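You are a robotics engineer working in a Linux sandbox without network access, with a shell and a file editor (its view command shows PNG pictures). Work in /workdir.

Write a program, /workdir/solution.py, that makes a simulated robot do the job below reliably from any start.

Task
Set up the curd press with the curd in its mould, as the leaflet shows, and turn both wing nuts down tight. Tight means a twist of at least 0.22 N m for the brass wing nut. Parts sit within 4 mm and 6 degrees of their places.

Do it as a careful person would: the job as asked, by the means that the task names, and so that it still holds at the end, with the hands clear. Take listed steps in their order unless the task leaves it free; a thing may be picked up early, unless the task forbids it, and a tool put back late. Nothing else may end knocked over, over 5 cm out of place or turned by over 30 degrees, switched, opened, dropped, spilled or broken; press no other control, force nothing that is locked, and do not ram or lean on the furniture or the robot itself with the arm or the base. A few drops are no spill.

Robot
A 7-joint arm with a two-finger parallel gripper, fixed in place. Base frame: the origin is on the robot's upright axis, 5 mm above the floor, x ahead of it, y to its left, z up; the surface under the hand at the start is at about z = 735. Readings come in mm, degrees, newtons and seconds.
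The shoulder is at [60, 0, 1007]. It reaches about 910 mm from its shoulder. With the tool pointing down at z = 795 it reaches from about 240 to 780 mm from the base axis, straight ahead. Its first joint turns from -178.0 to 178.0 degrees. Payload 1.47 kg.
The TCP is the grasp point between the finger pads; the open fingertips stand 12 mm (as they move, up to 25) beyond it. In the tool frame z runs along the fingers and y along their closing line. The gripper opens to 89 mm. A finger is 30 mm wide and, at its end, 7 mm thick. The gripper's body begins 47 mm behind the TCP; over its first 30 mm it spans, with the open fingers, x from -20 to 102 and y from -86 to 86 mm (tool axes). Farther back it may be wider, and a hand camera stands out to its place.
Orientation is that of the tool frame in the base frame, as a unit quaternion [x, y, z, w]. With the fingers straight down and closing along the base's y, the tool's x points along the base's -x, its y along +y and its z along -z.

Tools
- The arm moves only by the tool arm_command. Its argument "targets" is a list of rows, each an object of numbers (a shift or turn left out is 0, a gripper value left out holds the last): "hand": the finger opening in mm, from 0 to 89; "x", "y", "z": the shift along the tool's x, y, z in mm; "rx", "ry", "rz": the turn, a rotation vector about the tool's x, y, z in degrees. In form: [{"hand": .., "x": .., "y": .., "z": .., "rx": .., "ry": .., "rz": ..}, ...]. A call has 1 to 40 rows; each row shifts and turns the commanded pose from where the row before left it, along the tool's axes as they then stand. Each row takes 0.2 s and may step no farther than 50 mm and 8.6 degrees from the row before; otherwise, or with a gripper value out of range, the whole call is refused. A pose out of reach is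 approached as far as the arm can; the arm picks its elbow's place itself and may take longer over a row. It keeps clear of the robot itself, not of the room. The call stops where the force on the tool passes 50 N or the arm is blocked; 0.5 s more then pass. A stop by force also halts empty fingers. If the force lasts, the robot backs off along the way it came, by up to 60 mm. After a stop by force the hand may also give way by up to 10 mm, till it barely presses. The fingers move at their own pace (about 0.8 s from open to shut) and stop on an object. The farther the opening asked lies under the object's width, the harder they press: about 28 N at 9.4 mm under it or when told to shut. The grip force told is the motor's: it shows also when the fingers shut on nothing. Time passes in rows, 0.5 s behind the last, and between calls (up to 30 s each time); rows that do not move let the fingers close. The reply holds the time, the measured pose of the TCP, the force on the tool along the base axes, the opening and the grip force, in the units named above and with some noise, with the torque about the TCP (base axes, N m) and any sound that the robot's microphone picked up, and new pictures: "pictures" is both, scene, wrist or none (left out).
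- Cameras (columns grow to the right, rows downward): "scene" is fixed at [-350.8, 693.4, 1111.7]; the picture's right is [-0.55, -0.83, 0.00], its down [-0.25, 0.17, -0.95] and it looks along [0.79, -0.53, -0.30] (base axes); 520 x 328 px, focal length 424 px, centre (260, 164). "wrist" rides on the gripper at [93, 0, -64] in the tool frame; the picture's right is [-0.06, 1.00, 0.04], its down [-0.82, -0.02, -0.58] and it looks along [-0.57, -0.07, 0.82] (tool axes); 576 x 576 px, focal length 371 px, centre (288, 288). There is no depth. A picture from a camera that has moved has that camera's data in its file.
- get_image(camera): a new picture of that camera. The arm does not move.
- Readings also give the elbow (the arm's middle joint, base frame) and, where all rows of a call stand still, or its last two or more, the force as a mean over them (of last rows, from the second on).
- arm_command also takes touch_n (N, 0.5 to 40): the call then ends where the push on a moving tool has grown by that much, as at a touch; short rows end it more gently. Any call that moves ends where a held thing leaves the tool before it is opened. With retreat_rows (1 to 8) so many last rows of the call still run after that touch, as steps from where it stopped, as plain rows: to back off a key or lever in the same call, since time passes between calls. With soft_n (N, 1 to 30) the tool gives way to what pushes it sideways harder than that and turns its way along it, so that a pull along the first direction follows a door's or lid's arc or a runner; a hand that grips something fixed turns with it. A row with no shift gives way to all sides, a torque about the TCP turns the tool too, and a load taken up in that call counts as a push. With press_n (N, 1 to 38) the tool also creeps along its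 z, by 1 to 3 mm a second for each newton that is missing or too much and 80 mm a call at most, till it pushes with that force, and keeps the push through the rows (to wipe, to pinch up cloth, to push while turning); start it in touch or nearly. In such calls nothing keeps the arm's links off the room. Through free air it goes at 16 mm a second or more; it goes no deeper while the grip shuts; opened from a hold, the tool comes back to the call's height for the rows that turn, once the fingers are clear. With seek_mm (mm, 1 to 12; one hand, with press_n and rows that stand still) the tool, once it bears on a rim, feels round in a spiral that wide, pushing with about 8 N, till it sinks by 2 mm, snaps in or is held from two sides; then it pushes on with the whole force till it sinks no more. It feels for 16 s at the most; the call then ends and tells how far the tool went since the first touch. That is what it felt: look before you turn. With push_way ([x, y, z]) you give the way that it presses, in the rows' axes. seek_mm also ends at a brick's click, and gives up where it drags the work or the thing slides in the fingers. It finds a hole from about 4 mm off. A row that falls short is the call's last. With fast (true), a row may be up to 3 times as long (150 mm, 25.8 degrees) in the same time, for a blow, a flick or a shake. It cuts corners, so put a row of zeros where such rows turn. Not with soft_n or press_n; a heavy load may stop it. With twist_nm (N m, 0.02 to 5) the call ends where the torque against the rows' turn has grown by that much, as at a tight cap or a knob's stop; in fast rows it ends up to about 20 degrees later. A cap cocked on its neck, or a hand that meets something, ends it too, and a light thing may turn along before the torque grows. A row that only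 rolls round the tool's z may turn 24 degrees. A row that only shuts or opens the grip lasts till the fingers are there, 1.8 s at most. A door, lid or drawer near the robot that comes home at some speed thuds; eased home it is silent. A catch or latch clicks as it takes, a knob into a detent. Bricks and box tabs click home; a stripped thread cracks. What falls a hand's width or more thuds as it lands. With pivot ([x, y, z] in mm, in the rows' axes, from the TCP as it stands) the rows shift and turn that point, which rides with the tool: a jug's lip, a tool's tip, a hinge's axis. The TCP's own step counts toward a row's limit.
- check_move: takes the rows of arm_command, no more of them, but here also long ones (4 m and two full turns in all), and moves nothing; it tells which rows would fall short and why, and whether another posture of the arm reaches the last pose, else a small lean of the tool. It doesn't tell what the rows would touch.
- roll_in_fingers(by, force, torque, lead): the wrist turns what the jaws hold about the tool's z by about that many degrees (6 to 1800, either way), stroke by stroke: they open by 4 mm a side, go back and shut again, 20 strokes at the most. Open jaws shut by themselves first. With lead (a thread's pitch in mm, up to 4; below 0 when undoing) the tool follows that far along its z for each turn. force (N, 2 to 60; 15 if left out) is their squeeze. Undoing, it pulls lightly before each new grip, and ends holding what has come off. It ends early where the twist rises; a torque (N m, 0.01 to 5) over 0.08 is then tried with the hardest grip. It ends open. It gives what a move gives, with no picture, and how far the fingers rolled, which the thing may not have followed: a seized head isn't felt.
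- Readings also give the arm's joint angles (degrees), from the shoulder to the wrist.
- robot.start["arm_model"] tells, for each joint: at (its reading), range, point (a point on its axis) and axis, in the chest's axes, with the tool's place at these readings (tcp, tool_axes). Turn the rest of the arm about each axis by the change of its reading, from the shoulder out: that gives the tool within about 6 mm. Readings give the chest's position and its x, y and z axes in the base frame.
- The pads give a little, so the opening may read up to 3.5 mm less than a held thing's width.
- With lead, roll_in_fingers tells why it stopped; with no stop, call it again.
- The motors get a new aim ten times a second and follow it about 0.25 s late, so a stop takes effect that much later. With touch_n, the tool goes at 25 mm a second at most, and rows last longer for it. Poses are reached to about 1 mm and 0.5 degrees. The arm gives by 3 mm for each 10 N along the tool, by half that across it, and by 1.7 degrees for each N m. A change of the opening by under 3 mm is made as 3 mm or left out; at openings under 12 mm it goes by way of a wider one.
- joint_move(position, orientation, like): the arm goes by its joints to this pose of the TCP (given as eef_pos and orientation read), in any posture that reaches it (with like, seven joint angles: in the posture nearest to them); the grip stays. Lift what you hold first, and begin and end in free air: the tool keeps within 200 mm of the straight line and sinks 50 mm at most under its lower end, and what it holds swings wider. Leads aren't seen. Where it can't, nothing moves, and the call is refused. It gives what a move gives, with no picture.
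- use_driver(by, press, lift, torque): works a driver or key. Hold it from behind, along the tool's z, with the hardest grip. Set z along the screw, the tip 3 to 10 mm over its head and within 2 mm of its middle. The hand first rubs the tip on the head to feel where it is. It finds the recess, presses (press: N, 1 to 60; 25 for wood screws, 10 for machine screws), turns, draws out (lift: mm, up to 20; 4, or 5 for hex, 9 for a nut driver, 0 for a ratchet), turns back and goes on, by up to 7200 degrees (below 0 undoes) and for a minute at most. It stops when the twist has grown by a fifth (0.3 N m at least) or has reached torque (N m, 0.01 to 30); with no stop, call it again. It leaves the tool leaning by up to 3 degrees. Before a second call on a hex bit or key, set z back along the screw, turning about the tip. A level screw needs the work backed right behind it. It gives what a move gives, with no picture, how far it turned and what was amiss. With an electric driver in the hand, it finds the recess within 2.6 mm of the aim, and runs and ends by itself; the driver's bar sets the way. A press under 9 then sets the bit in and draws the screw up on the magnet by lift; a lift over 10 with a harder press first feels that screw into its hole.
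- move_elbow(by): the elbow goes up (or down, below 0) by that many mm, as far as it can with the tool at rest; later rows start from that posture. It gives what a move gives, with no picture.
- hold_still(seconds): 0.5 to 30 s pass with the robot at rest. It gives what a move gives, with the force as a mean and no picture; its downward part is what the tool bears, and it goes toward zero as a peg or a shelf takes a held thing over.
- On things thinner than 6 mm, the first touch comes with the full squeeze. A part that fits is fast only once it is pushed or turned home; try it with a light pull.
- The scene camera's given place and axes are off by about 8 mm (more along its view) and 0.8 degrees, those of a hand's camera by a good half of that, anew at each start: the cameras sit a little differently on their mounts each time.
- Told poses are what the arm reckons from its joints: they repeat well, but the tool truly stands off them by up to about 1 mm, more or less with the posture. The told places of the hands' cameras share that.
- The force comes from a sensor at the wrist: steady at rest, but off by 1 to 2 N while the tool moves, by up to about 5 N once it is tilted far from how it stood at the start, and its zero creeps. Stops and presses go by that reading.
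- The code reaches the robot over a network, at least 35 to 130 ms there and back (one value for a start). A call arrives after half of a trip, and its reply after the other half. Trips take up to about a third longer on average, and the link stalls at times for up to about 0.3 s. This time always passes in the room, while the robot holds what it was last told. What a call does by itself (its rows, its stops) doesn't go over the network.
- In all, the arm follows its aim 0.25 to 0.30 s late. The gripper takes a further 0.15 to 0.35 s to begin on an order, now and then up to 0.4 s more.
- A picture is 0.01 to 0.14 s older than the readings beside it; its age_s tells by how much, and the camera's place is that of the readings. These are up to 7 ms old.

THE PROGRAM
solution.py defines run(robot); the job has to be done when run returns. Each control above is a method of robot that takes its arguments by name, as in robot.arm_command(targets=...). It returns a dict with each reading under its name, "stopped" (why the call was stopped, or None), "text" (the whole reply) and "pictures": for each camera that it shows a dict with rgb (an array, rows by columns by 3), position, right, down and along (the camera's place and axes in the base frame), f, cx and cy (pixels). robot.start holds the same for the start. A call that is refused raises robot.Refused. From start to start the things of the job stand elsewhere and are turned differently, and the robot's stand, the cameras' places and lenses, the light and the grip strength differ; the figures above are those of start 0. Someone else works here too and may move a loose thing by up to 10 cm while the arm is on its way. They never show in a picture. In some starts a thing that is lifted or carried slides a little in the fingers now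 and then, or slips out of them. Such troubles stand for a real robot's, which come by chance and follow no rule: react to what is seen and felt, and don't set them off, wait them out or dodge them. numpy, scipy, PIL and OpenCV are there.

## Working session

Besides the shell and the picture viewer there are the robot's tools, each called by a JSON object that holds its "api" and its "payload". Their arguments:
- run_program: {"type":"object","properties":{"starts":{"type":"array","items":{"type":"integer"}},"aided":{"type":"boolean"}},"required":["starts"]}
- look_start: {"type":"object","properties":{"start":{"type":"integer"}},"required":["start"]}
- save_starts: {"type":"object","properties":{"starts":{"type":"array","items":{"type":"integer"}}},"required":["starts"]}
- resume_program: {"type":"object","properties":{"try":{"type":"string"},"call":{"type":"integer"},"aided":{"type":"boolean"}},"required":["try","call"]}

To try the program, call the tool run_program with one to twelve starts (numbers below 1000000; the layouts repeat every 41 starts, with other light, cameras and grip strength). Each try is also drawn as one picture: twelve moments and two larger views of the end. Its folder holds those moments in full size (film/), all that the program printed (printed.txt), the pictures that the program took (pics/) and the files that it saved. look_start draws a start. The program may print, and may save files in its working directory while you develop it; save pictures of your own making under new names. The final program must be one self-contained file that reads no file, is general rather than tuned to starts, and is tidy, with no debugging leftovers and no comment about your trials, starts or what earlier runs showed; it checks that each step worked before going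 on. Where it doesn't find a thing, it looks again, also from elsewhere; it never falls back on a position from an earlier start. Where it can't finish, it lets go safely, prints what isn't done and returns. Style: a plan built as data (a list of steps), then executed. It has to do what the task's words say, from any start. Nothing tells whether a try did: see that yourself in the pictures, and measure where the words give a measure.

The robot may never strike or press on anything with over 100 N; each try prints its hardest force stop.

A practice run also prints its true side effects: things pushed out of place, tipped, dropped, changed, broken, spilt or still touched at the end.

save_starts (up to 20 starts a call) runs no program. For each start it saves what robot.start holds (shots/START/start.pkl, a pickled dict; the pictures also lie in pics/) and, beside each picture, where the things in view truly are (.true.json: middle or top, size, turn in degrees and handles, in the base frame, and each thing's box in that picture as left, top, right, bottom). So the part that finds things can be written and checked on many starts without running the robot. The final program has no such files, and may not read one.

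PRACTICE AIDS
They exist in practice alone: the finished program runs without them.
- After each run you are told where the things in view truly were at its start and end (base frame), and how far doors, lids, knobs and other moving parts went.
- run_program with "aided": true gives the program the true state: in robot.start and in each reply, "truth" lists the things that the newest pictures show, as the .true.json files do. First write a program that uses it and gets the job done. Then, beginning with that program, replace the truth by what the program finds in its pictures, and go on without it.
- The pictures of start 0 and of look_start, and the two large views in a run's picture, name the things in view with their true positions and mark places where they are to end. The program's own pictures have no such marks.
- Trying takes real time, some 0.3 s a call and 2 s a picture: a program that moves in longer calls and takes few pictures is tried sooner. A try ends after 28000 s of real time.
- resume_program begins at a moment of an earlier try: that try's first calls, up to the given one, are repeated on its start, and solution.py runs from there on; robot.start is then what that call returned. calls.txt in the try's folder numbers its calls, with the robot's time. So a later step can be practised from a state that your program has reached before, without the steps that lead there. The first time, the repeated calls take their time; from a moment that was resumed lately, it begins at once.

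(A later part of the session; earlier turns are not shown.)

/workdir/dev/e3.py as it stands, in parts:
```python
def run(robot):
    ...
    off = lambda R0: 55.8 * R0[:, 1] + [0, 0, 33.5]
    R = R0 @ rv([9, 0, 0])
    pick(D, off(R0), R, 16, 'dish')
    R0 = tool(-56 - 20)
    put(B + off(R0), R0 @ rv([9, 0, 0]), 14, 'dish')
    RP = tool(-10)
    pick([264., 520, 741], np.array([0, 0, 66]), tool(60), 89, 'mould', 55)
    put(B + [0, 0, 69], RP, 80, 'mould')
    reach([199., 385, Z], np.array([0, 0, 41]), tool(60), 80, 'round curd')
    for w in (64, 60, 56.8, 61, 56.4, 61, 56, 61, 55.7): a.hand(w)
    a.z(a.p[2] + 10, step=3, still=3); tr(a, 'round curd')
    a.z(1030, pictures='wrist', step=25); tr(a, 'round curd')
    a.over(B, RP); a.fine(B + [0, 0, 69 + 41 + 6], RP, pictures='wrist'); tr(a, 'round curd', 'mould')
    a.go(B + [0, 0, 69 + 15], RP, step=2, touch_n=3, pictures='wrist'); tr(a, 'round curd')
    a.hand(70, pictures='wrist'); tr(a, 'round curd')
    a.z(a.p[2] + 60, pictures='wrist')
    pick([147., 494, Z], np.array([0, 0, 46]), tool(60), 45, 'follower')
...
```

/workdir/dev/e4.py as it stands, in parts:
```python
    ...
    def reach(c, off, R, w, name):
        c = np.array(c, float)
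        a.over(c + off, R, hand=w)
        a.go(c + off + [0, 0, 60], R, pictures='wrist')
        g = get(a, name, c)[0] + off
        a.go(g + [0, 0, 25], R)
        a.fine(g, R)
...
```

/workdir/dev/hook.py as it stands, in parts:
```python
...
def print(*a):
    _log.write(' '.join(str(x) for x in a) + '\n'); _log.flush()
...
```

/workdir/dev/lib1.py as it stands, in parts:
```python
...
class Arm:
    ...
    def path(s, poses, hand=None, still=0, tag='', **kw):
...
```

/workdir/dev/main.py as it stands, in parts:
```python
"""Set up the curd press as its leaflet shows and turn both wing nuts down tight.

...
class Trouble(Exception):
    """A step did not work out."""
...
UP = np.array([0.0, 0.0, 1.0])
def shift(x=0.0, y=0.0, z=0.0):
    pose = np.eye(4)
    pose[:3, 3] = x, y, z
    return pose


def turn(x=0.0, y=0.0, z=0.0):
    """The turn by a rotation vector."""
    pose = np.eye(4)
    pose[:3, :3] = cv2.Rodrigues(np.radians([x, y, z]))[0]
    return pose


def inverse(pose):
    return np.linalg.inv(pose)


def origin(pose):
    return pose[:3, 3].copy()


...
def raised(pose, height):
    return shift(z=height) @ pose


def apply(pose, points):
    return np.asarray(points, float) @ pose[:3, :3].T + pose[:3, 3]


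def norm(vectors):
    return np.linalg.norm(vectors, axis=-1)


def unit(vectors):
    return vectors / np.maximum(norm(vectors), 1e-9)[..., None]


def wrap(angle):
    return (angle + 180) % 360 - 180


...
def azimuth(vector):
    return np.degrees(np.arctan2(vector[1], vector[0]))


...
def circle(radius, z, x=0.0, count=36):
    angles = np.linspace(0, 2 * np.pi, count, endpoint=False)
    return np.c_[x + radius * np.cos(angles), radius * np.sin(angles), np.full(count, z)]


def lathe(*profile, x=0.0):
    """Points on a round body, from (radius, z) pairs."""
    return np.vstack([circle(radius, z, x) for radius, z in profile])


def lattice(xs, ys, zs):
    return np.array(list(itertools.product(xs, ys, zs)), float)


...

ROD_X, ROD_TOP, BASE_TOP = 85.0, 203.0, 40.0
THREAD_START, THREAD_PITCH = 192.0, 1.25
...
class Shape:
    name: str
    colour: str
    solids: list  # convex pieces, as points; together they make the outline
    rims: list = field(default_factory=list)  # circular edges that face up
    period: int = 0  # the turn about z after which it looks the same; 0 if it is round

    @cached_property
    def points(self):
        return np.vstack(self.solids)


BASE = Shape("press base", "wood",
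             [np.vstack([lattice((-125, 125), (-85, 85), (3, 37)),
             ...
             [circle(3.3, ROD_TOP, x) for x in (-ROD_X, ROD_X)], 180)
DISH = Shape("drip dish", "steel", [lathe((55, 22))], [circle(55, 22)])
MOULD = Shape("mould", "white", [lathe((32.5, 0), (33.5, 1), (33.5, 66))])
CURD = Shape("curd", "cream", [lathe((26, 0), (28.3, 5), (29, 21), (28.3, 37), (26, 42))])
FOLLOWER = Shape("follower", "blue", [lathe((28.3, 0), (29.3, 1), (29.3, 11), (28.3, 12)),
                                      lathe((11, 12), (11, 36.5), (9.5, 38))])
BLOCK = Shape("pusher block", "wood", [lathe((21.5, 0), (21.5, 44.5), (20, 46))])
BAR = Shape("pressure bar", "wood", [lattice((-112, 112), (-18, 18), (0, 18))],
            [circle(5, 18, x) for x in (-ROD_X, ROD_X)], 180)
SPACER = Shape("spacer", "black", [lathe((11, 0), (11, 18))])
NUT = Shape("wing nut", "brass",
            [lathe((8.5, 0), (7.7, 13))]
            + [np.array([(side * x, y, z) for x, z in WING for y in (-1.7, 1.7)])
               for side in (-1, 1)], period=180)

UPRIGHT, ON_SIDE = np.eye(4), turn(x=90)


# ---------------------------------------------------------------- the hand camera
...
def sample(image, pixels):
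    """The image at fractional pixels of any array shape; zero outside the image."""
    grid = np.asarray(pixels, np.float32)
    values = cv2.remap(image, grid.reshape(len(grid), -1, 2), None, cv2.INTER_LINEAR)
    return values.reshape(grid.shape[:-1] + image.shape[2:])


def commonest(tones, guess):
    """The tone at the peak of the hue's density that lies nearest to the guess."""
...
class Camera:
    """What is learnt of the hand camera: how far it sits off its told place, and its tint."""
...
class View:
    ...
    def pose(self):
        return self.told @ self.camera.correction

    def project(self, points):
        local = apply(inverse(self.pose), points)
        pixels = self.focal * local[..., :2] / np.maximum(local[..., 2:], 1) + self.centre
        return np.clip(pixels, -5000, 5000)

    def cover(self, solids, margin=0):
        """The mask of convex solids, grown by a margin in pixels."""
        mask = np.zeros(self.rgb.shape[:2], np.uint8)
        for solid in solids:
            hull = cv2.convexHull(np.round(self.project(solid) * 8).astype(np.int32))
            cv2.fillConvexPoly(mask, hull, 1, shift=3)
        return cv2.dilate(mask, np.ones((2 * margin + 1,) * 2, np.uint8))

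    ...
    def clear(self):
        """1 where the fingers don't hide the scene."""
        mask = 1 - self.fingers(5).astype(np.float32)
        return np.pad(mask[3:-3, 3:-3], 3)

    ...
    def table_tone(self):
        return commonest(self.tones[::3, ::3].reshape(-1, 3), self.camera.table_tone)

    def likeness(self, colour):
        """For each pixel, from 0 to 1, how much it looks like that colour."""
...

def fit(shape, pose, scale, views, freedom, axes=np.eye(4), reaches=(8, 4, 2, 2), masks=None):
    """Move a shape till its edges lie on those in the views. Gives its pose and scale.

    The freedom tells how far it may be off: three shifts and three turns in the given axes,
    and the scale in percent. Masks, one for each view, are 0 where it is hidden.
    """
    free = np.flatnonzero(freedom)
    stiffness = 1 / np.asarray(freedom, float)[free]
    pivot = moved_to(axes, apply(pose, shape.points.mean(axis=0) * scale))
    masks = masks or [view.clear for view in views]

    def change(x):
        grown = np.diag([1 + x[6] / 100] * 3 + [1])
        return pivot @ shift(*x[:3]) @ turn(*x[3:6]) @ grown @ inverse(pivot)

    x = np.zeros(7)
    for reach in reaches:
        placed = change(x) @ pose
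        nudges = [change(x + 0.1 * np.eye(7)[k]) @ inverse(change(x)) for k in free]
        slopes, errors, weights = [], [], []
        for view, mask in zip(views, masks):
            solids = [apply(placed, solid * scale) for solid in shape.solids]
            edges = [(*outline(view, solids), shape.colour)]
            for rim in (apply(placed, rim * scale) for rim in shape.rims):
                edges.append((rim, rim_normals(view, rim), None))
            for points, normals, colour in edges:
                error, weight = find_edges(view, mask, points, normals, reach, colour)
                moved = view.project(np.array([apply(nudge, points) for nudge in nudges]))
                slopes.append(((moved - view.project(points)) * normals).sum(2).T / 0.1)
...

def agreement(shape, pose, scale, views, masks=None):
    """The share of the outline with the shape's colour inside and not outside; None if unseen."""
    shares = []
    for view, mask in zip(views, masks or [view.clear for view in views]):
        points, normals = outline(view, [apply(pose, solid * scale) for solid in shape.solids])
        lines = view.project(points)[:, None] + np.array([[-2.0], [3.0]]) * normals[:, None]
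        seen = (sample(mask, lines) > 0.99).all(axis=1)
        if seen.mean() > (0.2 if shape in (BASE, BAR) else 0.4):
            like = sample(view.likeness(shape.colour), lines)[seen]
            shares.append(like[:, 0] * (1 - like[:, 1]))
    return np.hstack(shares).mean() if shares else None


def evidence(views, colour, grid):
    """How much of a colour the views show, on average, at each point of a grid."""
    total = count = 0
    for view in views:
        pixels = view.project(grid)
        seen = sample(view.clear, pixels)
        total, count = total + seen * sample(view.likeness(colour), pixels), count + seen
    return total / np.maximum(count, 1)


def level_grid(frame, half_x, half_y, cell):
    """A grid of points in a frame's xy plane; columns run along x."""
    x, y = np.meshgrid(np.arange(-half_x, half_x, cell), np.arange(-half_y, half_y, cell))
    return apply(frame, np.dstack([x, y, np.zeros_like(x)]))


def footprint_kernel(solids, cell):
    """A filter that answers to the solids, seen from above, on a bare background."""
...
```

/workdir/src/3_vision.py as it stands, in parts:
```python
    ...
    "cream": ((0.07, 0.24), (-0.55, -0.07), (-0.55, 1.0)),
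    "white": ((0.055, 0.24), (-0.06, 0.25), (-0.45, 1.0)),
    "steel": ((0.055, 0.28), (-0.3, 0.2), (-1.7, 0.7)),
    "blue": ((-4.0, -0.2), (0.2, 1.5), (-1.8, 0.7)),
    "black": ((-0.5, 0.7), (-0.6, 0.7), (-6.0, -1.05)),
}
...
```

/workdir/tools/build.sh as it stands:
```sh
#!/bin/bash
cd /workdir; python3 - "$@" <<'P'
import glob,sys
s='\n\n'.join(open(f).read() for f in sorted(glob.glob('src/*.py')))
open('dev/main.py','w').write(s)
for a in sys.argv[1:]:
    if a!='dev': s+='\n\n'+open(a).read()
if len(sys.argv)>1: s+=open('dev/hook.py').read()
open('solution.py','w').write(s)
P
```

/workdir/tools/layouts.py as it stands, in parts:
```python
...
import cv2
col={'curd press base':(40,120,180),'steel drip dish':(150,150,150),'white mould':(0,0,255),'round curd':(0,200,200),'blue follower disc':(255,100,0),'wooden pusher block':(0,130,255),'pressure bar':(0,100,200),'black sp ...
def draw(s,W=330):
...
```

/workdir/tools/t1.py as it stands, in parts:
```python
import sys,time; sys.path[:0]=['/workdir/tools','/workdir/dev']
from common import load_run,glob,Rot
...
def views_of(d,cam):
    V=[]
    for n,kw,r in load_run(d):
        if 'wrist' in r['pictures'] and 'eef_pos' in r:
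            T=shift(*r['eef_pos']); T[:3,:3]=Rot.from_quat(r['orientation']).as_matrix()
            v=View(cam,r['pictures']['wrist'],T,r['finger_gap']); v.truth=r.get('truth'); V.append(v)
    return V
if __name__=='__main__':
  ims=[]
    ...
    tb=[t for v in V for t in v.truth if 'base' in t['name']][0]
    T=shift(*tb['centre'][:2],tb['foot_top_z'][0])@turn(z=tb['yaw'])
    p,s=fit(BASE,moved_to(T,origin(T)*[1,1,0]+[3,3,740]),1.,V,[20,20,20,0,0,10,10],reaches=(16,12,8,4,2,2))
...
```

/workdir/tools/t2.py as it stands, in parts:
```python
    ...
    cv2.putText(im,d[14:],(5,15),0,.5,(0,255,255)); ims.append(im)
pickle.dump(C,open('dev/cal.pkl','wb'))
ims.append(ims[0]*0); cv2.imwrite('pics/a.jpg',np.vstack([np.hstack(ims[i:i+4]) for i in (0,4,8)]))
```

```bash
cd /workdir
python3 - <<'E'
import re
s=open('src/2_kit.py').read()
s=s.replace('''    period: int = 0  # the turn about z after which it looks the same; 0 if it is round
''','''    period: int = 0  # the turn about z after which it looks the same; 0 if it is round
    rests: tuple = (0,)  # the turns about x in which it can lie, the likeliest first
''')
s=s.replace('''BASE = Shape(''','''TABLE = Shape("table", "table", [lattice((-280, 280), (-530, 530), (0,))], period=180)
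BASE = Shape(''')
s=s.replace("for side in (-1, 1)], period=180)","for side in (-1, 1)], period=180, rests=(90, 0))")
s=s.replace('''
UPRIGHT, ON_SIDE = np.eye(4), turn(x=90)
''','''LOOSE_PARTS = [BAR, DISH, MOULD, CURD, FOLLOWER, BLOCK, NUT, NUT, SPACER, SPACER]  # largest first
''')
open('src/2_kit.py','w').write(s)
s=open('src/3_vision.py').read()
i=s.index('def evidence(')
s=s[:i]+'''def evidence(views, colour, grid, masks):
    """How much of a colour the views show, on average, at each point of a grid."""
    total = count = 0
    for view, mask in zip(views, masks):
        pixels = view.project(grid)
        seen = sample(mask, pixels)
        total, count = total + seen * sample(view.likeness(colour), pixels), count + seen
    return total / np.maximum(count, 1)


'''+s[s.index('def level_grid('):]+'''

def likeliest_places(solids, attitudes, shown, grid, count):
    """The poses at which the solids' footprint best matches what is shown on a level grid."""
    cell = norm(grid[0, 1] - grid[0, 0])
    to_grid = turn(z=-azimuth(grid[0, 1] - grid[0, 0]))
    best, which = np.full(shown.shape, -1.0), np.zeros(shown.shape, int)
    for k, attitude in enumerate(attitudes):
        kernel = footprint_kernel([apply(to_grid @ attitude, solid) for solid in solids], cell)
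        answer = cv2.filter2D(shown, -1, kernel, borderType=cv2.BORDER_CONSTANT)
        best, which = np.maximum(best, answer), np.where(answer > best, k, which)
    places = []
    while len(places) < count and best.max() > 0.15:
        peak = np.unravel_index(best.argmax(), best.shape)
        places.append(shift(*grid[peak]) @ attitudes[which[peak]])
        best[norm(grid - grid[peak]) < 30] = -1
    return places
'''
s=s.replace("def fit(shape, pose, scale, views, freedom, axes=np.eye(4), reaches=(8, 4, 2, 2), masks=None):","def fit(shape, pose, scale, views, masks, freedom, axes=np.eye(4), reaches=(8, 4, 2, 2)):")
s=s.replace("    masks = masks or [view.clear for view in views]\n","")
s=s.replace("views, masks=None):","views, masks):").replace("zip(views, masks or [view.clear for view in views])","zip(views, masks)")
open('src/3_vision.py','w').write(s)
E
cat > src/4_scene.py <<'E'
# ---------------------------------------------------------------- the scene

@dataclass(eq=False)
class Thing:
    shape: Shape
    pose: np.ndarray
    scale: float

    @property
    def solids(self):
        return [apply(self.pose, solid * self.scale) for solid in self.shape.solids]

    @property
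    def points(self):
        return apply(self.pose, self.shape.points * self.scale)

    @property
    def middle(self):
        points = self.shape.points
        return apply(self.pose, (points.min(axis=0) + points.max(axis=0)) / 2 * self.scale)

    @property
    def foot(self):
        return self.points[:, 2].min()


def panel(corner, across, up, spacing=20):
    """Points that fill a parallelogram."""
    steps = [np.linspace(0, 1, int(norm(side) / spacing) + 2) for side in (across, up)]
    return corner + lattice(*steps, (0,))[:, :2] @ np.array([across, up])


class Scene:
    """Where things are, as far as the pictures have shown."""

    def __init__(self, camera):
        self.camera = camera
        self.table = shift(300, 0, NOMINAL_TABLE_Z)  # its middle; x points away from the robot
        self.base = None
        self.loose, self.fitted = [], []
        self.leaflet, self.furniture = [], np.zeros((0, 3))

    @property
    def level(self):
        return self.table[2, 3]

    @property
    def scale(self):
        return self.base.scale if self.base else 1.0

    @property
    def things(self):
        return [self.base] + self.fitted + self.loose if self.base else []

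    def learn_tint(self, views):
        """The table is the greenest large surface within reach."""
        grid = level_grid(shift(z=self.level), 800, 800, 10)
        within = abs(norm(grid[..., :2]) - 600) < 200
        tones = np.vstack([sample(view.tones, view.project(grid))
                           [within & (sample(view.clear, view.project(grid)) > 0.99)]
                           for view in views])
        tones = tones[tones[:, 2] > np.median(tones[:, 2]) - 0.7]
        redness = tones[:, 0] + 0.3 * tones[:, 1]
        greenest = tones[redness < np.percentile(redness, 15)]
        self.camera.table_tone = commonest(tones, np.median(greenest, axis=0))

    def find_table(self, views):
        grid = level_grid(shift(300, 0, self.level), 1100, 1300, 10)
        shown = evidence(views, "table", grid, [view.clear for view in views])
        attitudes = [turn(z=yaw) for yaw in np.arange(0, 180, 1.5)]
        places = likeliest_places(TABLE.solids, attitudes, shown, grid, 1)
        if not places:
            raise Trouble("the table is not to be seen")
        self.table = places[0] @ turn(z=0 if places[0][:2, 0] @ places[0][:2, 3] > 0 else 180)

    def find_furniture(self, views, points):
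        """Mark the wall, the counter on the right and the leaflet as things to keep off."""
        back_right = apply(self.table, (290, -540, 0))
        panels = [panel(back_right, 1080 * self.table[:3, 1], 400 * UP, 30),
                  panel(back_right, -700 * self.table[:3, 0], 185 * UP)]
        local = apply(inverse(self.table), points)
        points = points[(abs(local - (0, 0, 175)) < (280, 530, 125)).all(axis=1)]
        if len(points) >= 20:
            corner, across, slope = self.find_leaflet(views, points)
            panels.append(panel(corner, across, slope, 15))
            self.leaflet = [panel(corner, across, slope, 1000)]
            for share, end in itertools.product(np.linspace(0.1, 1, 10), (corner, corner + across)):
                panels.append(np.linspace(end + share * slope, end + share * slope * (1, 1, 0), 14))
        self.furniture = np.vstack(panels)

    def find_leaflet(self, views, points):
        """A lower corner and the two sides of the sloping sheet that most of the points lie on."""
        triples = np.random.default_rng(0).choice(points, (300, 3))
        normals = unit(np.cross(triples[:, 1] - triples[:, 0], triples[:, 2] - triples[:, 0]))
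        near = abs(((points - triples[:, :1]) * normals[:, None]).sum(2)) < 4
        sheet = points[near[(near.sum(1) * norm(normals[:, :2]).round()).argmax()]]
        middle = sheet.mean(axis=0)
        normal = np.linalg.svd(sheet - middle, full_matrices=False)[2][2]
        across = unit(np.cross(UP, normal))
        slope = np.cross(normal, across)
        middle -= slope * (middle[2] - self.level) / slope[2]
        ends = []
        for way in (-across, across):  # each end is where some view shows the table instead
            steps = np.percentile((sheet - middle) @ way, 97) + np.arange(0, 200, 4)
            grid = middle + steps[:, None, None] * way + np.arange(10, 60, 5)[:, None] * slope
            bare = np.max([evidence([view], "table", grid, [view.clear]).mean(1)
                           for view in views], axis=0) > 0.6
            ends.append(middle + way * steps[np.r_[bare[:-1], True].argmax()])
        return ends[0], ends[1] - ends[0], slope * LEAFLET_ASPECT * norm(ends[1] - ends[0])

    def masks(self, views, thing=None):
        """For each view, 0 where a known thing hides this one (or, without one, anything)."""
        masks = []
        for view in views:
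            solids = list(self.leaflet) if thing is None else []
            for other in self.things:
                if thing is None or other is not thing and self.in_front(other, thing, view):
                    solids += other.solids
            masks.append(view.clear * (1 - view.cover(solids, 2)))
        return masks

    @staticmethod
    def in_front(one, other, view):
        eye = origin(view.pose)
        if one.points[:, 2].max() < other.foot + 8:
            return False
        return one.foot > other.foot + 8 or norm((one.middle - eye)[:2]) < norm((other.middle - eye)[:2])

    def match(self, thing, views):
        """How well the views show the thing at its pose; None if they don't show that place."""
        return agreement(thing.shape, thing.pose, thing.scale, views, self.masks(views, thing))

    def refine(self, thing, views, freedom, **options):
        thing.pose, thing.scale = fit(thing.shape, thing.pose, thing.scale, views,
                                      self.masks(views, thing), freedom, **options)

    def candidates(self, shape, rest, level, views, masks):
        """The likeliest places for a part that lies turned by rest on a level surface."""
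        model = Thing(shape, turn(x=rest), self.scale)
        centred = shift(*-model.middle) @ model.pose
        height = level - self.level + model.middle[2] - model.foot
        grid = level_grid(raised(self.table, height), 300, 540, 5 if shape is BASE else 2.5)
        yaws = np.arange(0, 360 if rest % 180 else shape.period or 1, 5 if shape.rims else 15)
        places = likeliest_places([solid * self.scale for solid in shape.solids],
                                  [turn(z=yaw) @ centred for yaw in yaws],
                                  evidence(views, shape.colour, grid, masks), grid, 3)
        return [Thing(shape, place, self.scale) for place in places]

    def find(self, shape, views):
        """The thing of this shape, not yet known, that the views show best; or None."""
        masks, best, best_match = self.masks(views), None, 0.3
        for rest in shape.rests:
            for thing in self.candidates(shape, rest, self.level, views, masks):
                seen = [view for view in views if view.shows(thing.middle)]
                if not seen:
                    continue
                self.refine(thing, seen, [10, 10, 3, 0, 0, 10, 0], reaches=(10, 6, 3, 2))
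                match = self.match(thing, seen) or 0
                if DEBUG is not None:
                    DEBUG.append((shape.name, rest, thing, match))
                if match > best_match:
                    best, best_match = thing, match
        return best
DEBUG = None
E
python3 - <<'E'
s=open('/workdir/src/2_kit.py').read()
s=s.replace("ROD_X, ROD_TOP, BASE_TOP =","NOMINAL_TABLE_Z, LEAFLET_ASPECT = 735.0, 0.8\nROD_X, ROD_TOP, BASE_TOP =")
s=s.replace('[lathe((55, 22))], [circle(55, 22)]','[lathe((51, 0), (55, 22))], [circle(55, 22)]')
open('/workdir/src/2_kit.py','w').write(s)
s=open('/workdir/src/3_vision.py').read()
s=s.replace('''    def cover(self''','''    def shows(self, point):
        return bool((abs(self.project(point) - self.centre) < self.centre).all())

    def cover(self''')
open('/workdir/src/3_vision.py','w').write(s)
E
cat > tools/t3.py <<'E'
import sys,time,pickle; sys.path[:0]=['/workdir/tools','/workdir/dev']
from t1 import *
import main
C=pickle.load(open('dev/cal.pkl','rb'))
TN={'press base':'curd press base','drip dish':'steel drip dish','mould':'white mould','curd':'round curd','follower':'blue follower disc','pusher block':'wooden pusher block','pressure bar':'pressure bar','spacer':'black spacer','wing nut':'brass wing nut'}
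def err(th,tr):
    t=min((t for t in tr if t['name']==TN[th.shape.name]),key=lambda t:norm(th.middle-t['centre']))
    return np.r_[th.middle-t['centre'],(wrap(2*(azimuth(th.pose[:3,0])-t['yaw']))/2 if th.shape is not NUT else wrap(azimuth(th.pose[:3,0])-t['yaw'])) if th.shape.period else 0]
if __name__=='__main__':
  R={}
  for d in C:
    cam=Camera(C[d][0]); V=views_of(d,cam); S=Scene(cam); t0=time.time(); tr=[t for v in V for t in v.truth]
    S.learn_tint(V[:8]); S.find_table(V[:8]); main.DEBUG=D=[]
    S.base=S.find(BASE,V[:8]); e0=err(S.base,tr)
    S.refine(S.base,V,[20,20,20,0,0,10,10],reaches=(16,12,8,4,2,2)); S.table[2,3]=S.base.foot; S.find_table(V); S.find_furniture(V,C[d][2])
    L=S.leaflet[0]; tl=[t for t in tr if t['name']=='leaflet']
    print(d[14:],origin(S.table).round(),azimuth(S.table[:3,0]).round(),'base0',e0.round(),'leaf',norm(L[2]-L[0]).round(),L[:,2].max().round(),*([L.mean(0).round()-tl[0]['centre'],tl[0]['size'][0],tl[0]['foot_top_z'][1]] if tl else []),end=' ')
    for sh in LOOSE_PARTS:
        D.clear(); th=S.find(sh,V)
        if th: S.loose.append(th)
        good=[m for n,r,t,m in D if norm(err(t,tr)[:2])<15]; bad=[m for n,r,t,m in D if norm(err(t,tr)[:2])>=15]
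        R.setdefault(sh.name,[]).append([int(d[14:]),*(err(th,tr) if th else [99]*4),max(good+[0]),max(bad+[0])])
    print('%.1fs'%(time.time()-t0))
  for n,r in R.items():
    r=np.array(r); print(n); print('  xy',norm(r[:,1:3]).round(1)); print('  z',r[:,3].round(1))
    if r[:,4].any(): print('  yaw',r[:,4].round())
    print('  good',r[:,5]); print('  bad',r[:,6])
E
bash tools/build.sh; python3 tools/t3.py
```

```text
Traceback (most recent call last):
  File "/workdir/tools/t3.py", line 14, in <module>
    S.base=S.find(BASE,V[:8]); e0=err(S.base,tr)
                                  ~~~^^^^^^^^^^^
  File "/workdir/tools/t3.py", line 7, in err
    t=min((t for t in tr if t['name']==TN[th.shape.name]),key=lambda t:norm(th.middle-t['centre']))
  File "/workdir/tools/t3.py", line 7, in <genexpr>
    t=min((t for t in tr if t['name']==TN[th.shape.name]),key=lambda t:norm(th.middle-t['centre']))
                                          ^^^^^^^^
AttributeError: 'NoneType' object has no attribute 'shape'
```

```bash
cd /workdir && cat > /tmp/a.py <<'E'
import sys; sys.path[:0]=['/workdir/tools']
from t3 import *
for d in C:
    cam=Camera(C[d][0]); V=views_of(d,cam); S=Scene(cam); t0=time.time(); tr=[t for v in V for t in v.truth]
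    S.learn_tint(V[:8]); S.find_table(V[:8]); main.DEBUG=D=[]
    S.base=S.find(BASE,V[:8])
    print(d[14:],cam.table_tone,C[d][1],origin(S.table),azimuth(S.table[:3,0]).round(),[(err(t,tr).round(),round(float(m),2)) for n,r,t,m in D])
E
python3 /tmp/a.py
```

```text
1 [ 0.02 -0.19  5.13] [ 0.02 -0.2   5.14] [620. 400. 735.] 38.0 [(array([ 10.,  -2., -91.,  -0.]), 0.27), (array([ -2.,  27., -91.,  -1.]), 0.19), (array([ 23., -32., -84.,   0.]), 0.14)]
11 [ 0.01 -0.16  5.18] [ 0.01 -0.16  5.17] [500. 460. 735.] 32.0 [(array([  0.,   1., -82.,   0.]), 0.9), (array([ 27.,  17., -82.,   0.]), 0.49), (array([-21., -12., -82.,   0.]), 0.53)]
16 [-0.09 -0.13  5.18] [-0.09 -0.13  5.16] [620. -40. 735.] 6.0 [(array([  1.,  -3., -78.,  -1.]), 0.74), (array([ -1.,  28., -75.,  -0.]), 0.5), (array([  4., -34., -74.,  -1.]), 0.45)]
2 [-0.06 -0.09  5.01] [-0.05 -0.09  5.  ] [620. 300. 735.] 40.0 [(array([ -4.,   7., -84.,  -0.]), 0.51), (array([-24.,  25., -82.,  -0.]), 0.29), (array([  29.,  -13., -102.,    0.]), 0.22)]
20 [-0.07 -0.15  5.03] [-0.07 -0.15  5.05] [560. -50. 735.] 2.0 [(array([ -6.,   1., -88.,   0.]), 0.53), (array([  7.,   3., -82.,   0.]), 0.46), (array([-41.,   0., -81.,   0.]), 0.54)]
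22 [ 0.01 -0.31  5.13] [ 0.02 -0.31  5.1 ] [490. 530. 735.] 56.0 [(array([  1.,   2., -78.,  -0.]), 0.56), (array([ 26.,  29., -80.,  -0.]), 0.36), (array([-18., -16., -80.,  -0.]), 0.31)]
23 [-0.1  -0.18  5.21] [-0.1  -0.18  5.23] [560. -20. 735.] 13.0 [(array([  1.,   2., -81.,  -0.]), 0.86), (array([ 10., -32., -82.,  -0.]), 0.45), (array([ -5.,  24., -83.,  -1.]), 0.47)]
4 [-0.05 -0.22  4.84] [-0.05 -0.22  4.84] [500. 430. 735.] 57.0 [(array([  1.,  -0., -87.,   0.]), 0.51), (array([ -5., -30., -84.,  -1.]), 0.34), (array([  3.,  29., -83.,  -0.]), 0.38)]
6 [-0.17 -0.16  5.  ] [-0.17 -0.16  5.  ] [460. 480. 735.] 51.0 [(array([ -3.,   5., -89.,  -1.]), 0.22), (array([ 21., -13., -88.,   2.]), 0.27), (array([-25.,  25., -70.,  -1.]), 0.19)]
7 [-0.07 -0.19  5.16] [-0.07 -0.19  5.18] [570. 400. 735.] 40.0 [(array([  0.,   0., -83.,   0.]), 0.56), (array([ 33.,  12., -79.,  -0.]), 0.31), (array([-20.,  -9., -79.,   0.]), 0.33)]
8 [ 0.02 -0.12  4.9 ] [ 0.02 -0.12  4.87] [390. 430. 735.] 57.0 [(array([ -1.,  -0., -81.,   0.]), 0.68), (array([-28.,  13., -82.,   0.]), 0.44), (array([ 27., -13., -81.,   0.]), 0.41)]
```

```bash
cd /workdir && sed -i 's/S.base=S.find(BASE,V\[:8\]); e0/S.base=S.candidates(BASE,0,S.level,V[:8],S.masks(V[:8]))[0]; e0/' tools/t3.py && python3 tools/t3.py
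```

```text
1 [610. 410. 747.] 38.0 base0 [ 13.  -0. -87.  -1.] leaf 425.0 1037.0 [-15. -11.   9.] 428.0 1018.0 7.5s
11 [500. 450. 744.] 30.0 base0 [  5.   5. -91.  -1.] leaf 395.0 1017.0 [-12.  -4.  13.] 388.0 990.0 6.4s
16 [620. -40. 731.] 6.0 base0 [  1.  -0. -83.   0.] leaf 443.0 1038.0 [-16.  -1.  14.] 438.0 1009.0 7.1s
2 [610. 300. 748.] 39.0 base0 [   4.    3. -102.    1.] leaf 431.0 1045.0 [-12. -12.  14.] 427.0 1018.0 8.1s
20 [550. -50. 749.] 2.0 base0 [ -9.   2. -98.   2.] leaf 435.0 1051.0 [-15.   0.  15.] 430.0 1020.0 8.3s
22 [940. 480. 730.] -56.0 base0 [  5.   5. -83.   0.] leaf 632.0 1232.0 [  60. -189.  124.] 398.0 982.0 7.8s
23 [560. -20. 737.] 13.0 base0 [  3.  -2. -87.   0.] leaf 426.0 1033.0 [-14.  -2.  14.] 422.0 1005.0 8.7s
4 [490. 430. 740.] 56.0 base0 [  2.  -1. -81.   2.] leaf 443.0 1046.0 [-12. -11.  18.] 434.0 1012.0 8.0s
6 [460. 480. 733.] 51.0 base0 [ -2.   4. -73.  -2.] leaf 429.0 1030.0 [ -8. -11.  14.] 426.0 1003.0 8.5s
7 [570. 400. 739.] 40.0 base0 [  5.   2. -84.  -1.] leaf 392.0 1011.0 [-10. -10.  14.] 388.0 984.0 7.8s
8 [390. 420. 734.] 57.0 base0 [ -1.  -3. -81.   1.] leaf 419.0 1025.0 [-10. -12.  14.] 415.0 997.0 8.1s
pressure bar
  xy [0.2 1.7 0.7 2.  0.8 2.6 0.6 1.9 1.5 0.2 1.5]
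  z [-1.4 -1.8 -0.2  0.1 -0.3 -0.8 -0.8  2.2 -0.6  0.4  0.2]
  yaw [-0.  0.  1.  0.  0. -0.  0. -0.  0.  0. -0.]
  good [0.88 1.   0.99 0.98 0.97 0.95 0.97 0.97 0.99 0.99 0.98]
  bad [0.69 0.78 0.82 0.76 0.76 0.71 0.74 0.75 0.78 0.75 0.73]
drip dish
  xy [  0.9   4.4   1.8   1.7   2.3 140.    0.6   2.3   2.9   0.7   2.4]
  z [-3.4 -8.2 -6.  -2.2 -4.2 99.   0.   1.3 -5.3  0.5 -5.4]
  yaw [ 0.  0.  0.  0.  0. 99.  0.  0.  0.  0.  0.]
  good [0.78 0.57 0.67 0.93 0.76 0.   0.9  0.93 0.71 0.83 0.69]
  bad [0.4  0.26 0.3  0.21 0.24 0.14 0.27 0.35 0.34 0.29 0.23]
mould
  xy [   0.5  140.   140.   140.   140.  1144.6  140.     1.4    0.8  140.   140. ]
  z [-0.6 99.  99.  99.  99.  -2.5 99.   1.9  0.2 99.  99. ]
  yaw [ 0. 99. 99. 99. 99.  0. 99.  0.  0. 99. 99.]
  good [0.78 0.   0.   0.   0.   0.   0.   0.9  0.95 0.   0.  ]
  bad [0.16 0.13 0.1  0.08 0.09 0.32 0.28 0.04 0.08 0.15 0.14]
curd
  xy [   0.5    1.2    1.1    2.     2.  1131.     1.8    2.2    0.5    0.6    1.7]
  z [-2.5 -0.8 -1.2 -2.5  3.5 -0.7  1.6  6.1  0.5  1.2  0.6]
  good [0.72 0.83 0.75 0.84 0.78 0.   0.96 0.77 0.84 0.99 0.79]
  bad [0.21 0.   0.   0.   0.21 0.32 0.22 0.   0.   0.15 0.11]
follower
  xy [0.8 1.8 0.5 2.  0.9 2.4 0.7 2.5 0.8 0.2 0.6]
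  z [-1.3 -1.1  0.7  0.7  3.  -0.5  1.4  2.4 -0.5  1.1  0.4]
  good [1.   1.   1.   1.   0.81 0.98 0.99 1.   0.99 1.   0.97]
  bad [0.   0.   0.   0.05 0.   0.08 0.   0.   0.   0.   0.  ]
pusher block
  xy [  0.6   1.6   0.4   1.9   0.2 490.6   0.8   2.4   0.3   0.8   1.1]
  z [-2.9  0.   0.3 -0.5  0.4  8.   0.8  3.5 -0.7  0.1  0.5]
  good [0.99 1.   0.91 0.98 0.92 0.   1.   0.94 1.   0.97 1.  ]
  bad [0.16 0.19 0.22 0.21 0.12 0.45 0.25 0.18 0.14 0.12 0.21]
wing nut
  xy [1.  0.5 3.2 2.2 0.3 1.  3.4 2.2 0.2 0.5 3.7 2.3 1.1 0.5 3.6 2.  0.9 1.4 0.9 1.1 1.6 1.4]
  z [-1.5 -1.4 -0.4  0.  -1.6  1.2  3.1  1.6 -0.1 -0.8 -2.6 -2.2 -0.3 -0.1  4.8  3.8 -0.4 -1.1  0.4  1.1  0.7  0.6]
  yaw [-0.  0.  1.  1. -1. -0. -1. -1.  2.  2. -1.  0.  0. -0. -0.  1. -1.  0.  1. -1. -0.  0.]
  good [0.97 0.93 0.93 0.87 0.94 0.91 0.85 0.81 0.81 0.76 0.89 0.87 0.87 0.71 0.91 0.69 0.9  0.79 0.96 0.81 0.94 0.9 ]
  bad [0.24 0.25 0.4  0.4  0.33 0.33 0.07 0.23 0.2  0.2  0.14 0.14 0.24 0.24 0.1  0.27 0.27 0.21 0.58 0.58 0.19 0.19]
spacer
  xy [  0.8   0.9   1.8   2.5   0.3   0.2   2.    1.7   0.6   1.2   2.8   2.7   1.5   0.8 479.    2.5   0.3 529.2   0.4   0.1   1.2   0.5]
  z [ 0.  -1.5 -2.3 -0.2 -1.1 -1.1 -2.7 -1.  -1.  -0.5 -3.3 -2.4 -0.9 -1.1  3.4  3.5 -0.4  0.8 -0.2  0.1 -1.6 -0.6]
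  good [0.82 0.7  0.95 0.85 0.8  0.71 0.97 0.77 0.85 0.52 0.59 0.57 0.76 0.63 0.53 0.53 0.81 0.   0.87 0.75 0.98 0.83]
  bad [0.09 0.12 0.59 0.59 0.45 0.45 0.17 0.21 0.45 0.45 0.13 0.27 0.49 0.49 0.56 0.34 0.63 0.63 0.37 0.37 0.55 0.55]
```

```bash
cd /workdir && cat > tools/t4.py <<'E'
import sys; sys.path[:0]=['/workdir/tools']
from t3 import *
rows={}
for d in C:
    cam=Camera(*C[d][:2]); V=views_of(d,cam); tr=[t for v in V for t in v.truth]
    for sh,h in ((MOULD,55),(DISH,70),(SPACER,25)):
        c=np.array([t for t in tr if t['name']==TN[sh.name]][0]['centre'])
        v=min(V,key=lambda v:norm(v.project(c)-(288,230))); u=v.project(c).astype(int)
        cut=lambda im:cv2.resize(np.pad(im,((h,h),(h,h),(0,0)))[u[1]:u[1]+2*h,u[0]:u[0]+2*h],(150,150),interpolation=cv2.INTER_CUBIC)
        l=np.uint8(np.dstack([v.likeness(sh.colour),np.maximum(v.likeness('table')*.4,v.likeness(sh.colour)),v.likeness(sh.colour)])*255)
        rows.setdefault(sh.name,[]).append(np.vstack([cut(v.rgb[...,::-1]),cut(l)]))
        if sh is MOULD:
            m=(v.cover([lathe((30,-30),(30,30))+c])>0)&(v.tones[...,2]-v.table_tone[2]>-.5); print(d[14:],np.percentile(v.tones[m]-v.table_tone,[10,50,90],axis=0).T.ravel())
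cv2.imwrite('pics/a.jpg',np.vstack([np.hstack(r) for r in rows.values()]))
E
python3 tools/t4.py
```

```text
1 [ 0.06  0.09  0.13 -0.01  0.04  0.1  -0.23  0.18  0.32]
11 [ 0.06  0.09  0.13  0.02  0.07  0.1  -0.22  0.19  0.33]
16 [ 0.05  0.09  0.11 -0.03  0.05  0.11 -0.37 -0.01  0.22]
2 [ 0.1   0.12  0.15 -0.03  0.03  0.06 -0.42 -0.14  0.34]
20 [ 0.04  0.09  0.11 -0.01  0.02  0.08 -0.38  0.    0.37]
22 [ 0.05  0.08  0.12 -0.05  0.04  0.1  -0.39  0.04  0.43]
23 [ 0.07  0.09  0.12 -0.01  0.03  0.06 -0.29  0.04  0.17]
4 [ 0.08  0.11  0.15  0.04  0.09  0.11 -0.11  0.32  0.46]
6 [ 0.1   0.11  0.14  0.03  0.09  0.12 -0.23  0.15  0.35]
7 [ 0.06  0.08  0.11 -0.01  0.04  0.06 -0.29  0.07  0.21]
8 [ 0.05  0.08  0.12  0.03  0.08  0.13 -0.24  0.36  0.54]
```

View /workdir/pics/a.jpg

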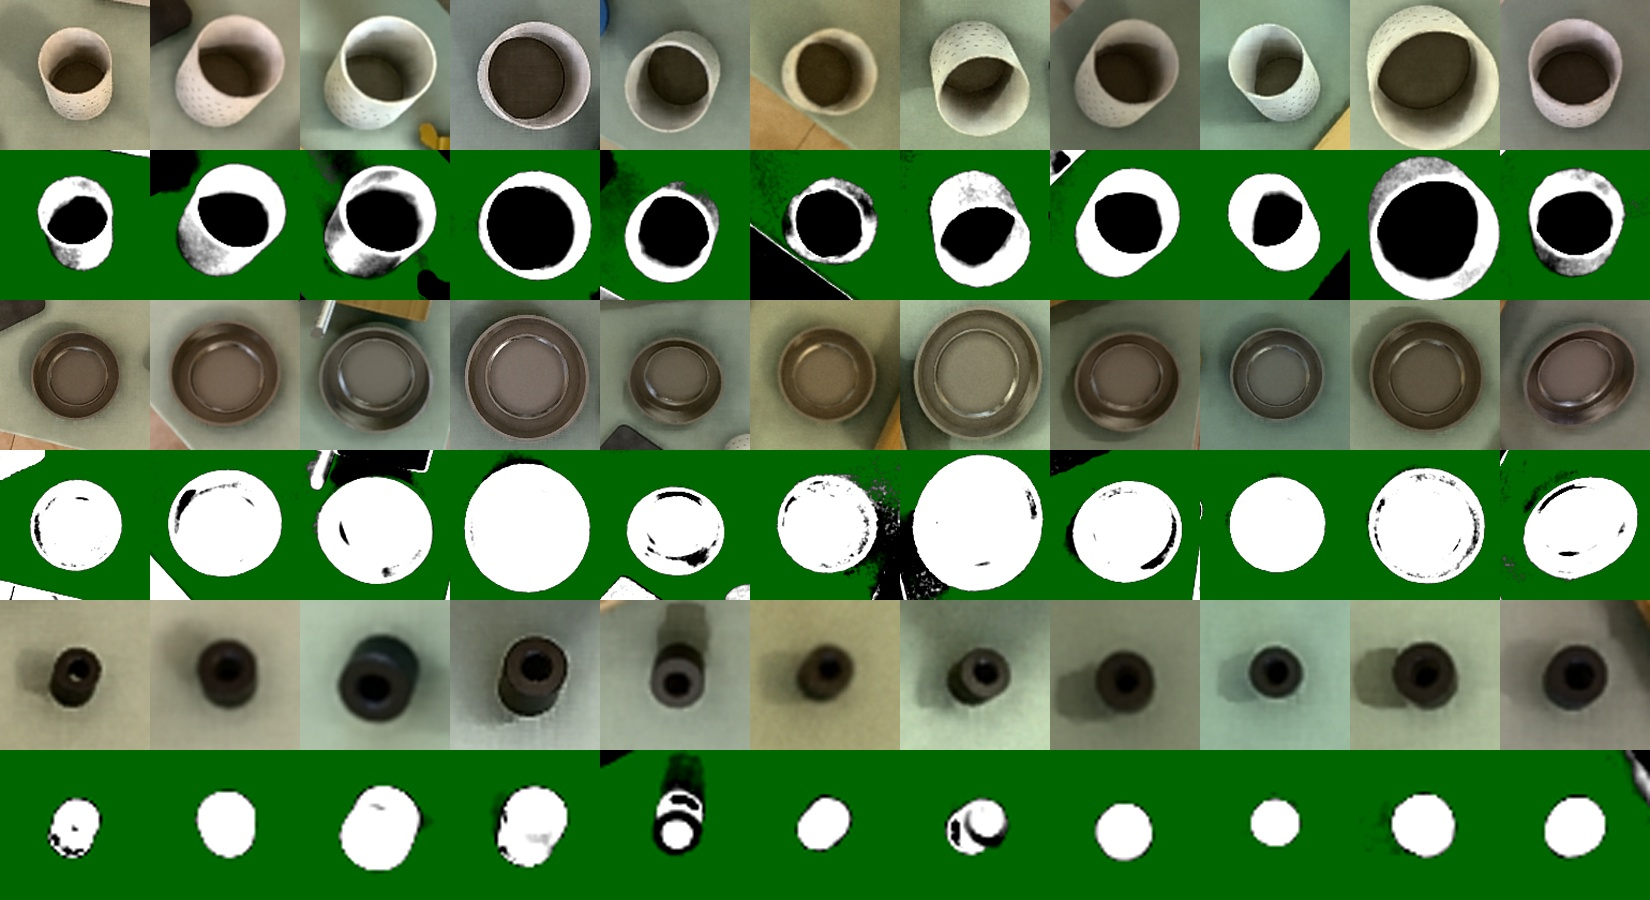

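```bash
cd /workdir && python3 - <<'E'
s=open('src/3_vision.py').read()
s=s.replace('''    "white": ((0.055, 0.24), (-0.06, 0.25), (-0.45, 1.0)),
    "steel": ((0.055, 0.28), (-0.3, 0.2), (-1.7, 0.7)),''','''    "white": ((0.04, 0.22), (-0.07, 0.25), (-0.5, 1.0)),
    "steel": ((0.055, 0.3), (-0.36, 0.2), (-1.9, 0.7)),''')
s=s.replace('''    "black": ((-0.5, 0.7), (-0.6, 0.7), (-6.0, -1.05)),''','''    "black": ((-4.0, 4.0), (-4.0, 4.0), (-6.0, -0.75)),''')
s=s.replace('''def evidence(views, colour, grid, masks):
    """How much of a colour the views show, on average, at each point of a grid."""
    total = count = 0
    for view, mask in zip(views, masks):
        pixels = view.project(grid)
        seen = sample(mask, pixels)
        total, count = total + seen * sample(view.likeness(colour), pixels), count + seen
    return total / np.maximum(count, 1)
''','''def evidence(views, colour, grid, masks, unseen=0.0):
    """How much of a colour the views show, on average, at each point of a grid."""
    total, count = 0.01 * unseen, 0.01
    for view, mask in zip(views, masks):
        pixels = view.project(grid)
        seen = sample(mask, pixels)
        total, count = total + seen * sample(view.likeness(colour), pixels), count + seen
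    return total / count
''')
open('src/3_vision.py','w').write(s)
s=open('src/4_scene.py').read()
s=s.replace('''        attitudes = [turn(z=yaw)''','''        shown *= np.interp(norm(grid[..., :2]), (750, 1150), (1, 0.2))  # a wall may look alike
        attitudes = [turn(z=yaw)''')
s=s.replace('''        places = likeliest_places([solid * self.scale for solid in shape.solids],
                                  [turn(z=yaw) @ centred for yaw in yaws],
                                  evidence(views, shape.colour, grid, masks), grid, 3)
''','''        covered = 1 - evidence(views, "table", grid, masks, unseen=1)
        shown = (covered + evidence(views, shape.colour, grid, masks)) / 2
        places = likeliest_places([solid * self.scale for solid in shape.solids],
                                  [turn(z=yaw) @ centred for yaw in yaws], shown, grid, 3)
''')
open('src/4_scene.py','w').write(s)
s=open('src/2_kit.py').read()
s=s.replace('[lathe((51, 0), (55, 22))], [circle(55, 22)]','[lathe((48, 0), (55, 21), (54, 22))]')
open('src/2_kit.py','w').write(s)
E
bash tools/build.sh; python3 tools/t3.py | grep -v base0 | grep -A4 -E "dish|mould|spacer"
```

```text
drip dish
  xy [2.3 4.4 1.8 1.6 2.1 3.2 0.7 2.2 3.  0.8 2.6]
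  z [-3.8 -7.3 -4.8 -1.  -2.9 -3.7  0.6  1.  -3.7  1.6 -3.8]
  good [0.88 0.64 0.8  1.   0.86 0.87 0.99 0.92 0.82 0.95 0.77]
  bad [0.39 0.27 0.33 0.26 0.25 0.29 0.3  0.38 0.4  0.3  0.26]
mould
  xy [  0.5   0.9 140.    1.7 140.  140.  140.    1.3   0.8 140.  140. ]
  z [-0.6  0.2 99.  -0.1 99.  99.  99.   1.9  0.2 99.  99. ]
  yaw [ 0.  0. 99.  0. 99. 99. 99.  0.  0. 99. 99.]
  good [0.89 0.87 0.   0.99 0.   0.   0.   0.93 0.97 0.   0.  ]
--
spacer
  xy [0.8 0.9 1.8 2.5 0.3 0.2 2.  1.8 0.7 1.1 3.  2.7 1.5 1.  2.6 2.4 0.3 1.4 0.1 0.3 1.1 0.5]
  z [ 0.1 -1.4 -2.1 -0.3 -1.1 -1.1 -2.7 -1.  -0.6 -0.5 -3.5 -2.2 -0.7 -1.2  3.5  2.3 -0.2 -1.1  0.2 -0.2 -1.7 -0.5]
  good [1.   0.94 0.96 0.95 0.99 0.98 1.   0.92 0.92 0.81 0.87 0.86 0.99 0.98 0.8  0.76 0.98 0.78 0.96 0.89 1.   0.92]
  bad [0.64 0.64 0.63 0.63 0.12 0.12 0.26 0.26 0.14 0.14 0.09 0.09 0.49 0.49 0.11 0.51 0.15 0.55 0.12 0.18 0.12 0.38]
```

```bash
cd /workdir && cat > /tmp/a.py <<'E'
import sys; sys.path[:0]=['/workdir/tools']
from t3 import *
ims=[]
for d in C:
    cam=Camera(*C[d][:2]); V=views_of(d,cam); S=Scene(cam); tr=[t for v in V for t in v.truth]
    S.find_table(V); main.DEBUG=D=[]
    S.base=S.candidates(BASE,0,S.level,V[:8],S.masks(V[:8]))[0]
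    S.refine(S.base,V,[20,20,20,0,0,10,10],reaches=(16,12,8,4,2,2)); S.table[2,3]=S.base.foot; S.find_furniture(V,C[d][2])
    sz=lambda n:[t for t in tr if n in t['name']][0]['size']
    di=S.find(DISH,V); S.refine(di,V,[10,10,10,0,0,0,10]); 
    print(d[14:],round(S.scale,3),sz('base')[0]/250,sz('dish'),round(di.scale*110,1),err(di,tr),[err(t,tr)[:2].round() for t in S.candidates(MOULD,0,S.level,V,S.masks(V))])
    c=[t for t in tr if 'mould' in t['name']][0]['centre']; g=level_grid(shift(*c),75,75,1); m=S.masks(V)
    ims.append(np.vstack([1-evidence(V,'table',g,m,1),evidence(V,'white',g,m)]))
cv2.imwrite('pics/a.jpg',np.hstack(ims)*255)
E
python3 /tmp/a.py
```

```text
1 0.919 0.924 [102.0, 102.0, 20.0] 96.1 [ 0.89 -0.25  1.03  0.  ] [array([  0., -18.]), array([-42., 338.]), array([ 31., 382.])]
11 1.0 1.0 [110.0, 110.0, 22.0] 104.2 [ 0.72  1.69 -0.83  0.  ] [array([-69., 320.]), array([ -3., -18.]), array([ 421., -231.])]
16 1.042 1.044 [115.0, 115.0, 23.0] 111.9 [ 1.87  0.48 -0.92  0.  ] [array([301., 969.]), array([-144.,  -53.]), array([247., 654.])]
2 1.066 1.072 [118.0, 118.0, 24.0] 117.4 [ 1.55 -0.24 -0.78  0.  ] [array([165., 166.]), array([ 809., -471.]), array([ 4., -0.])]
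20 1.026 1.028 [113.0, 113.0, 23.0] 107.6 [0.31 2.04 1.16 0.  ] [array([460., 199.]), array([249., 126.]), array([ -2., -20.])]
22 1.046 1.048 [115.0, 115.0, 23.0] 112.9 [ 2.68  2.13 -1.45  0.  ] [array([-170.,   89.]), array([-41., 267.]), array([-58., 243.])]
23 1.024 1.024 [113.0, 113.0, 23.0] 112.9 [0.21 0.68 0.47 0.  ] [array([247.,  81.]), array([ -59., -777.]), array([241., 339.])]
4 0.968 0.968 [107.0, 107.0, 21.0] 105.1 [-1.52  1.72  0.86  0.  ] [array([ 871., -185.]), array([190., 267.]), array([ 13., -18.])]
6 0.928 0.932 [102.0, 102.0, 20.0] 98.2 [0.77 1.91 0.37 0.  ] [array([-17.,   5.]), array([-362.,  719.]), array([-481.,  275.])]
7 0.989 0.992 [109.0, 109.0, 22.0] 106.3 [1.68 2.12 0.73 0.  ] [array([158., 399.]), array([112., 364.]), array([-75., 121.])]
8 1.0 1.0 [110.0, 110.0, 22.0] 107.5 [-0.34  2.07 -0.31  0.  ] [array([-182., -145.]), array([125., 314.]), array([ 954., -272.])][ WARN:0@35.091] global loadsave.cpp:1063 imwrite_ Unsupported depth image for selected encoder is fallbacked to CV_8U.
```

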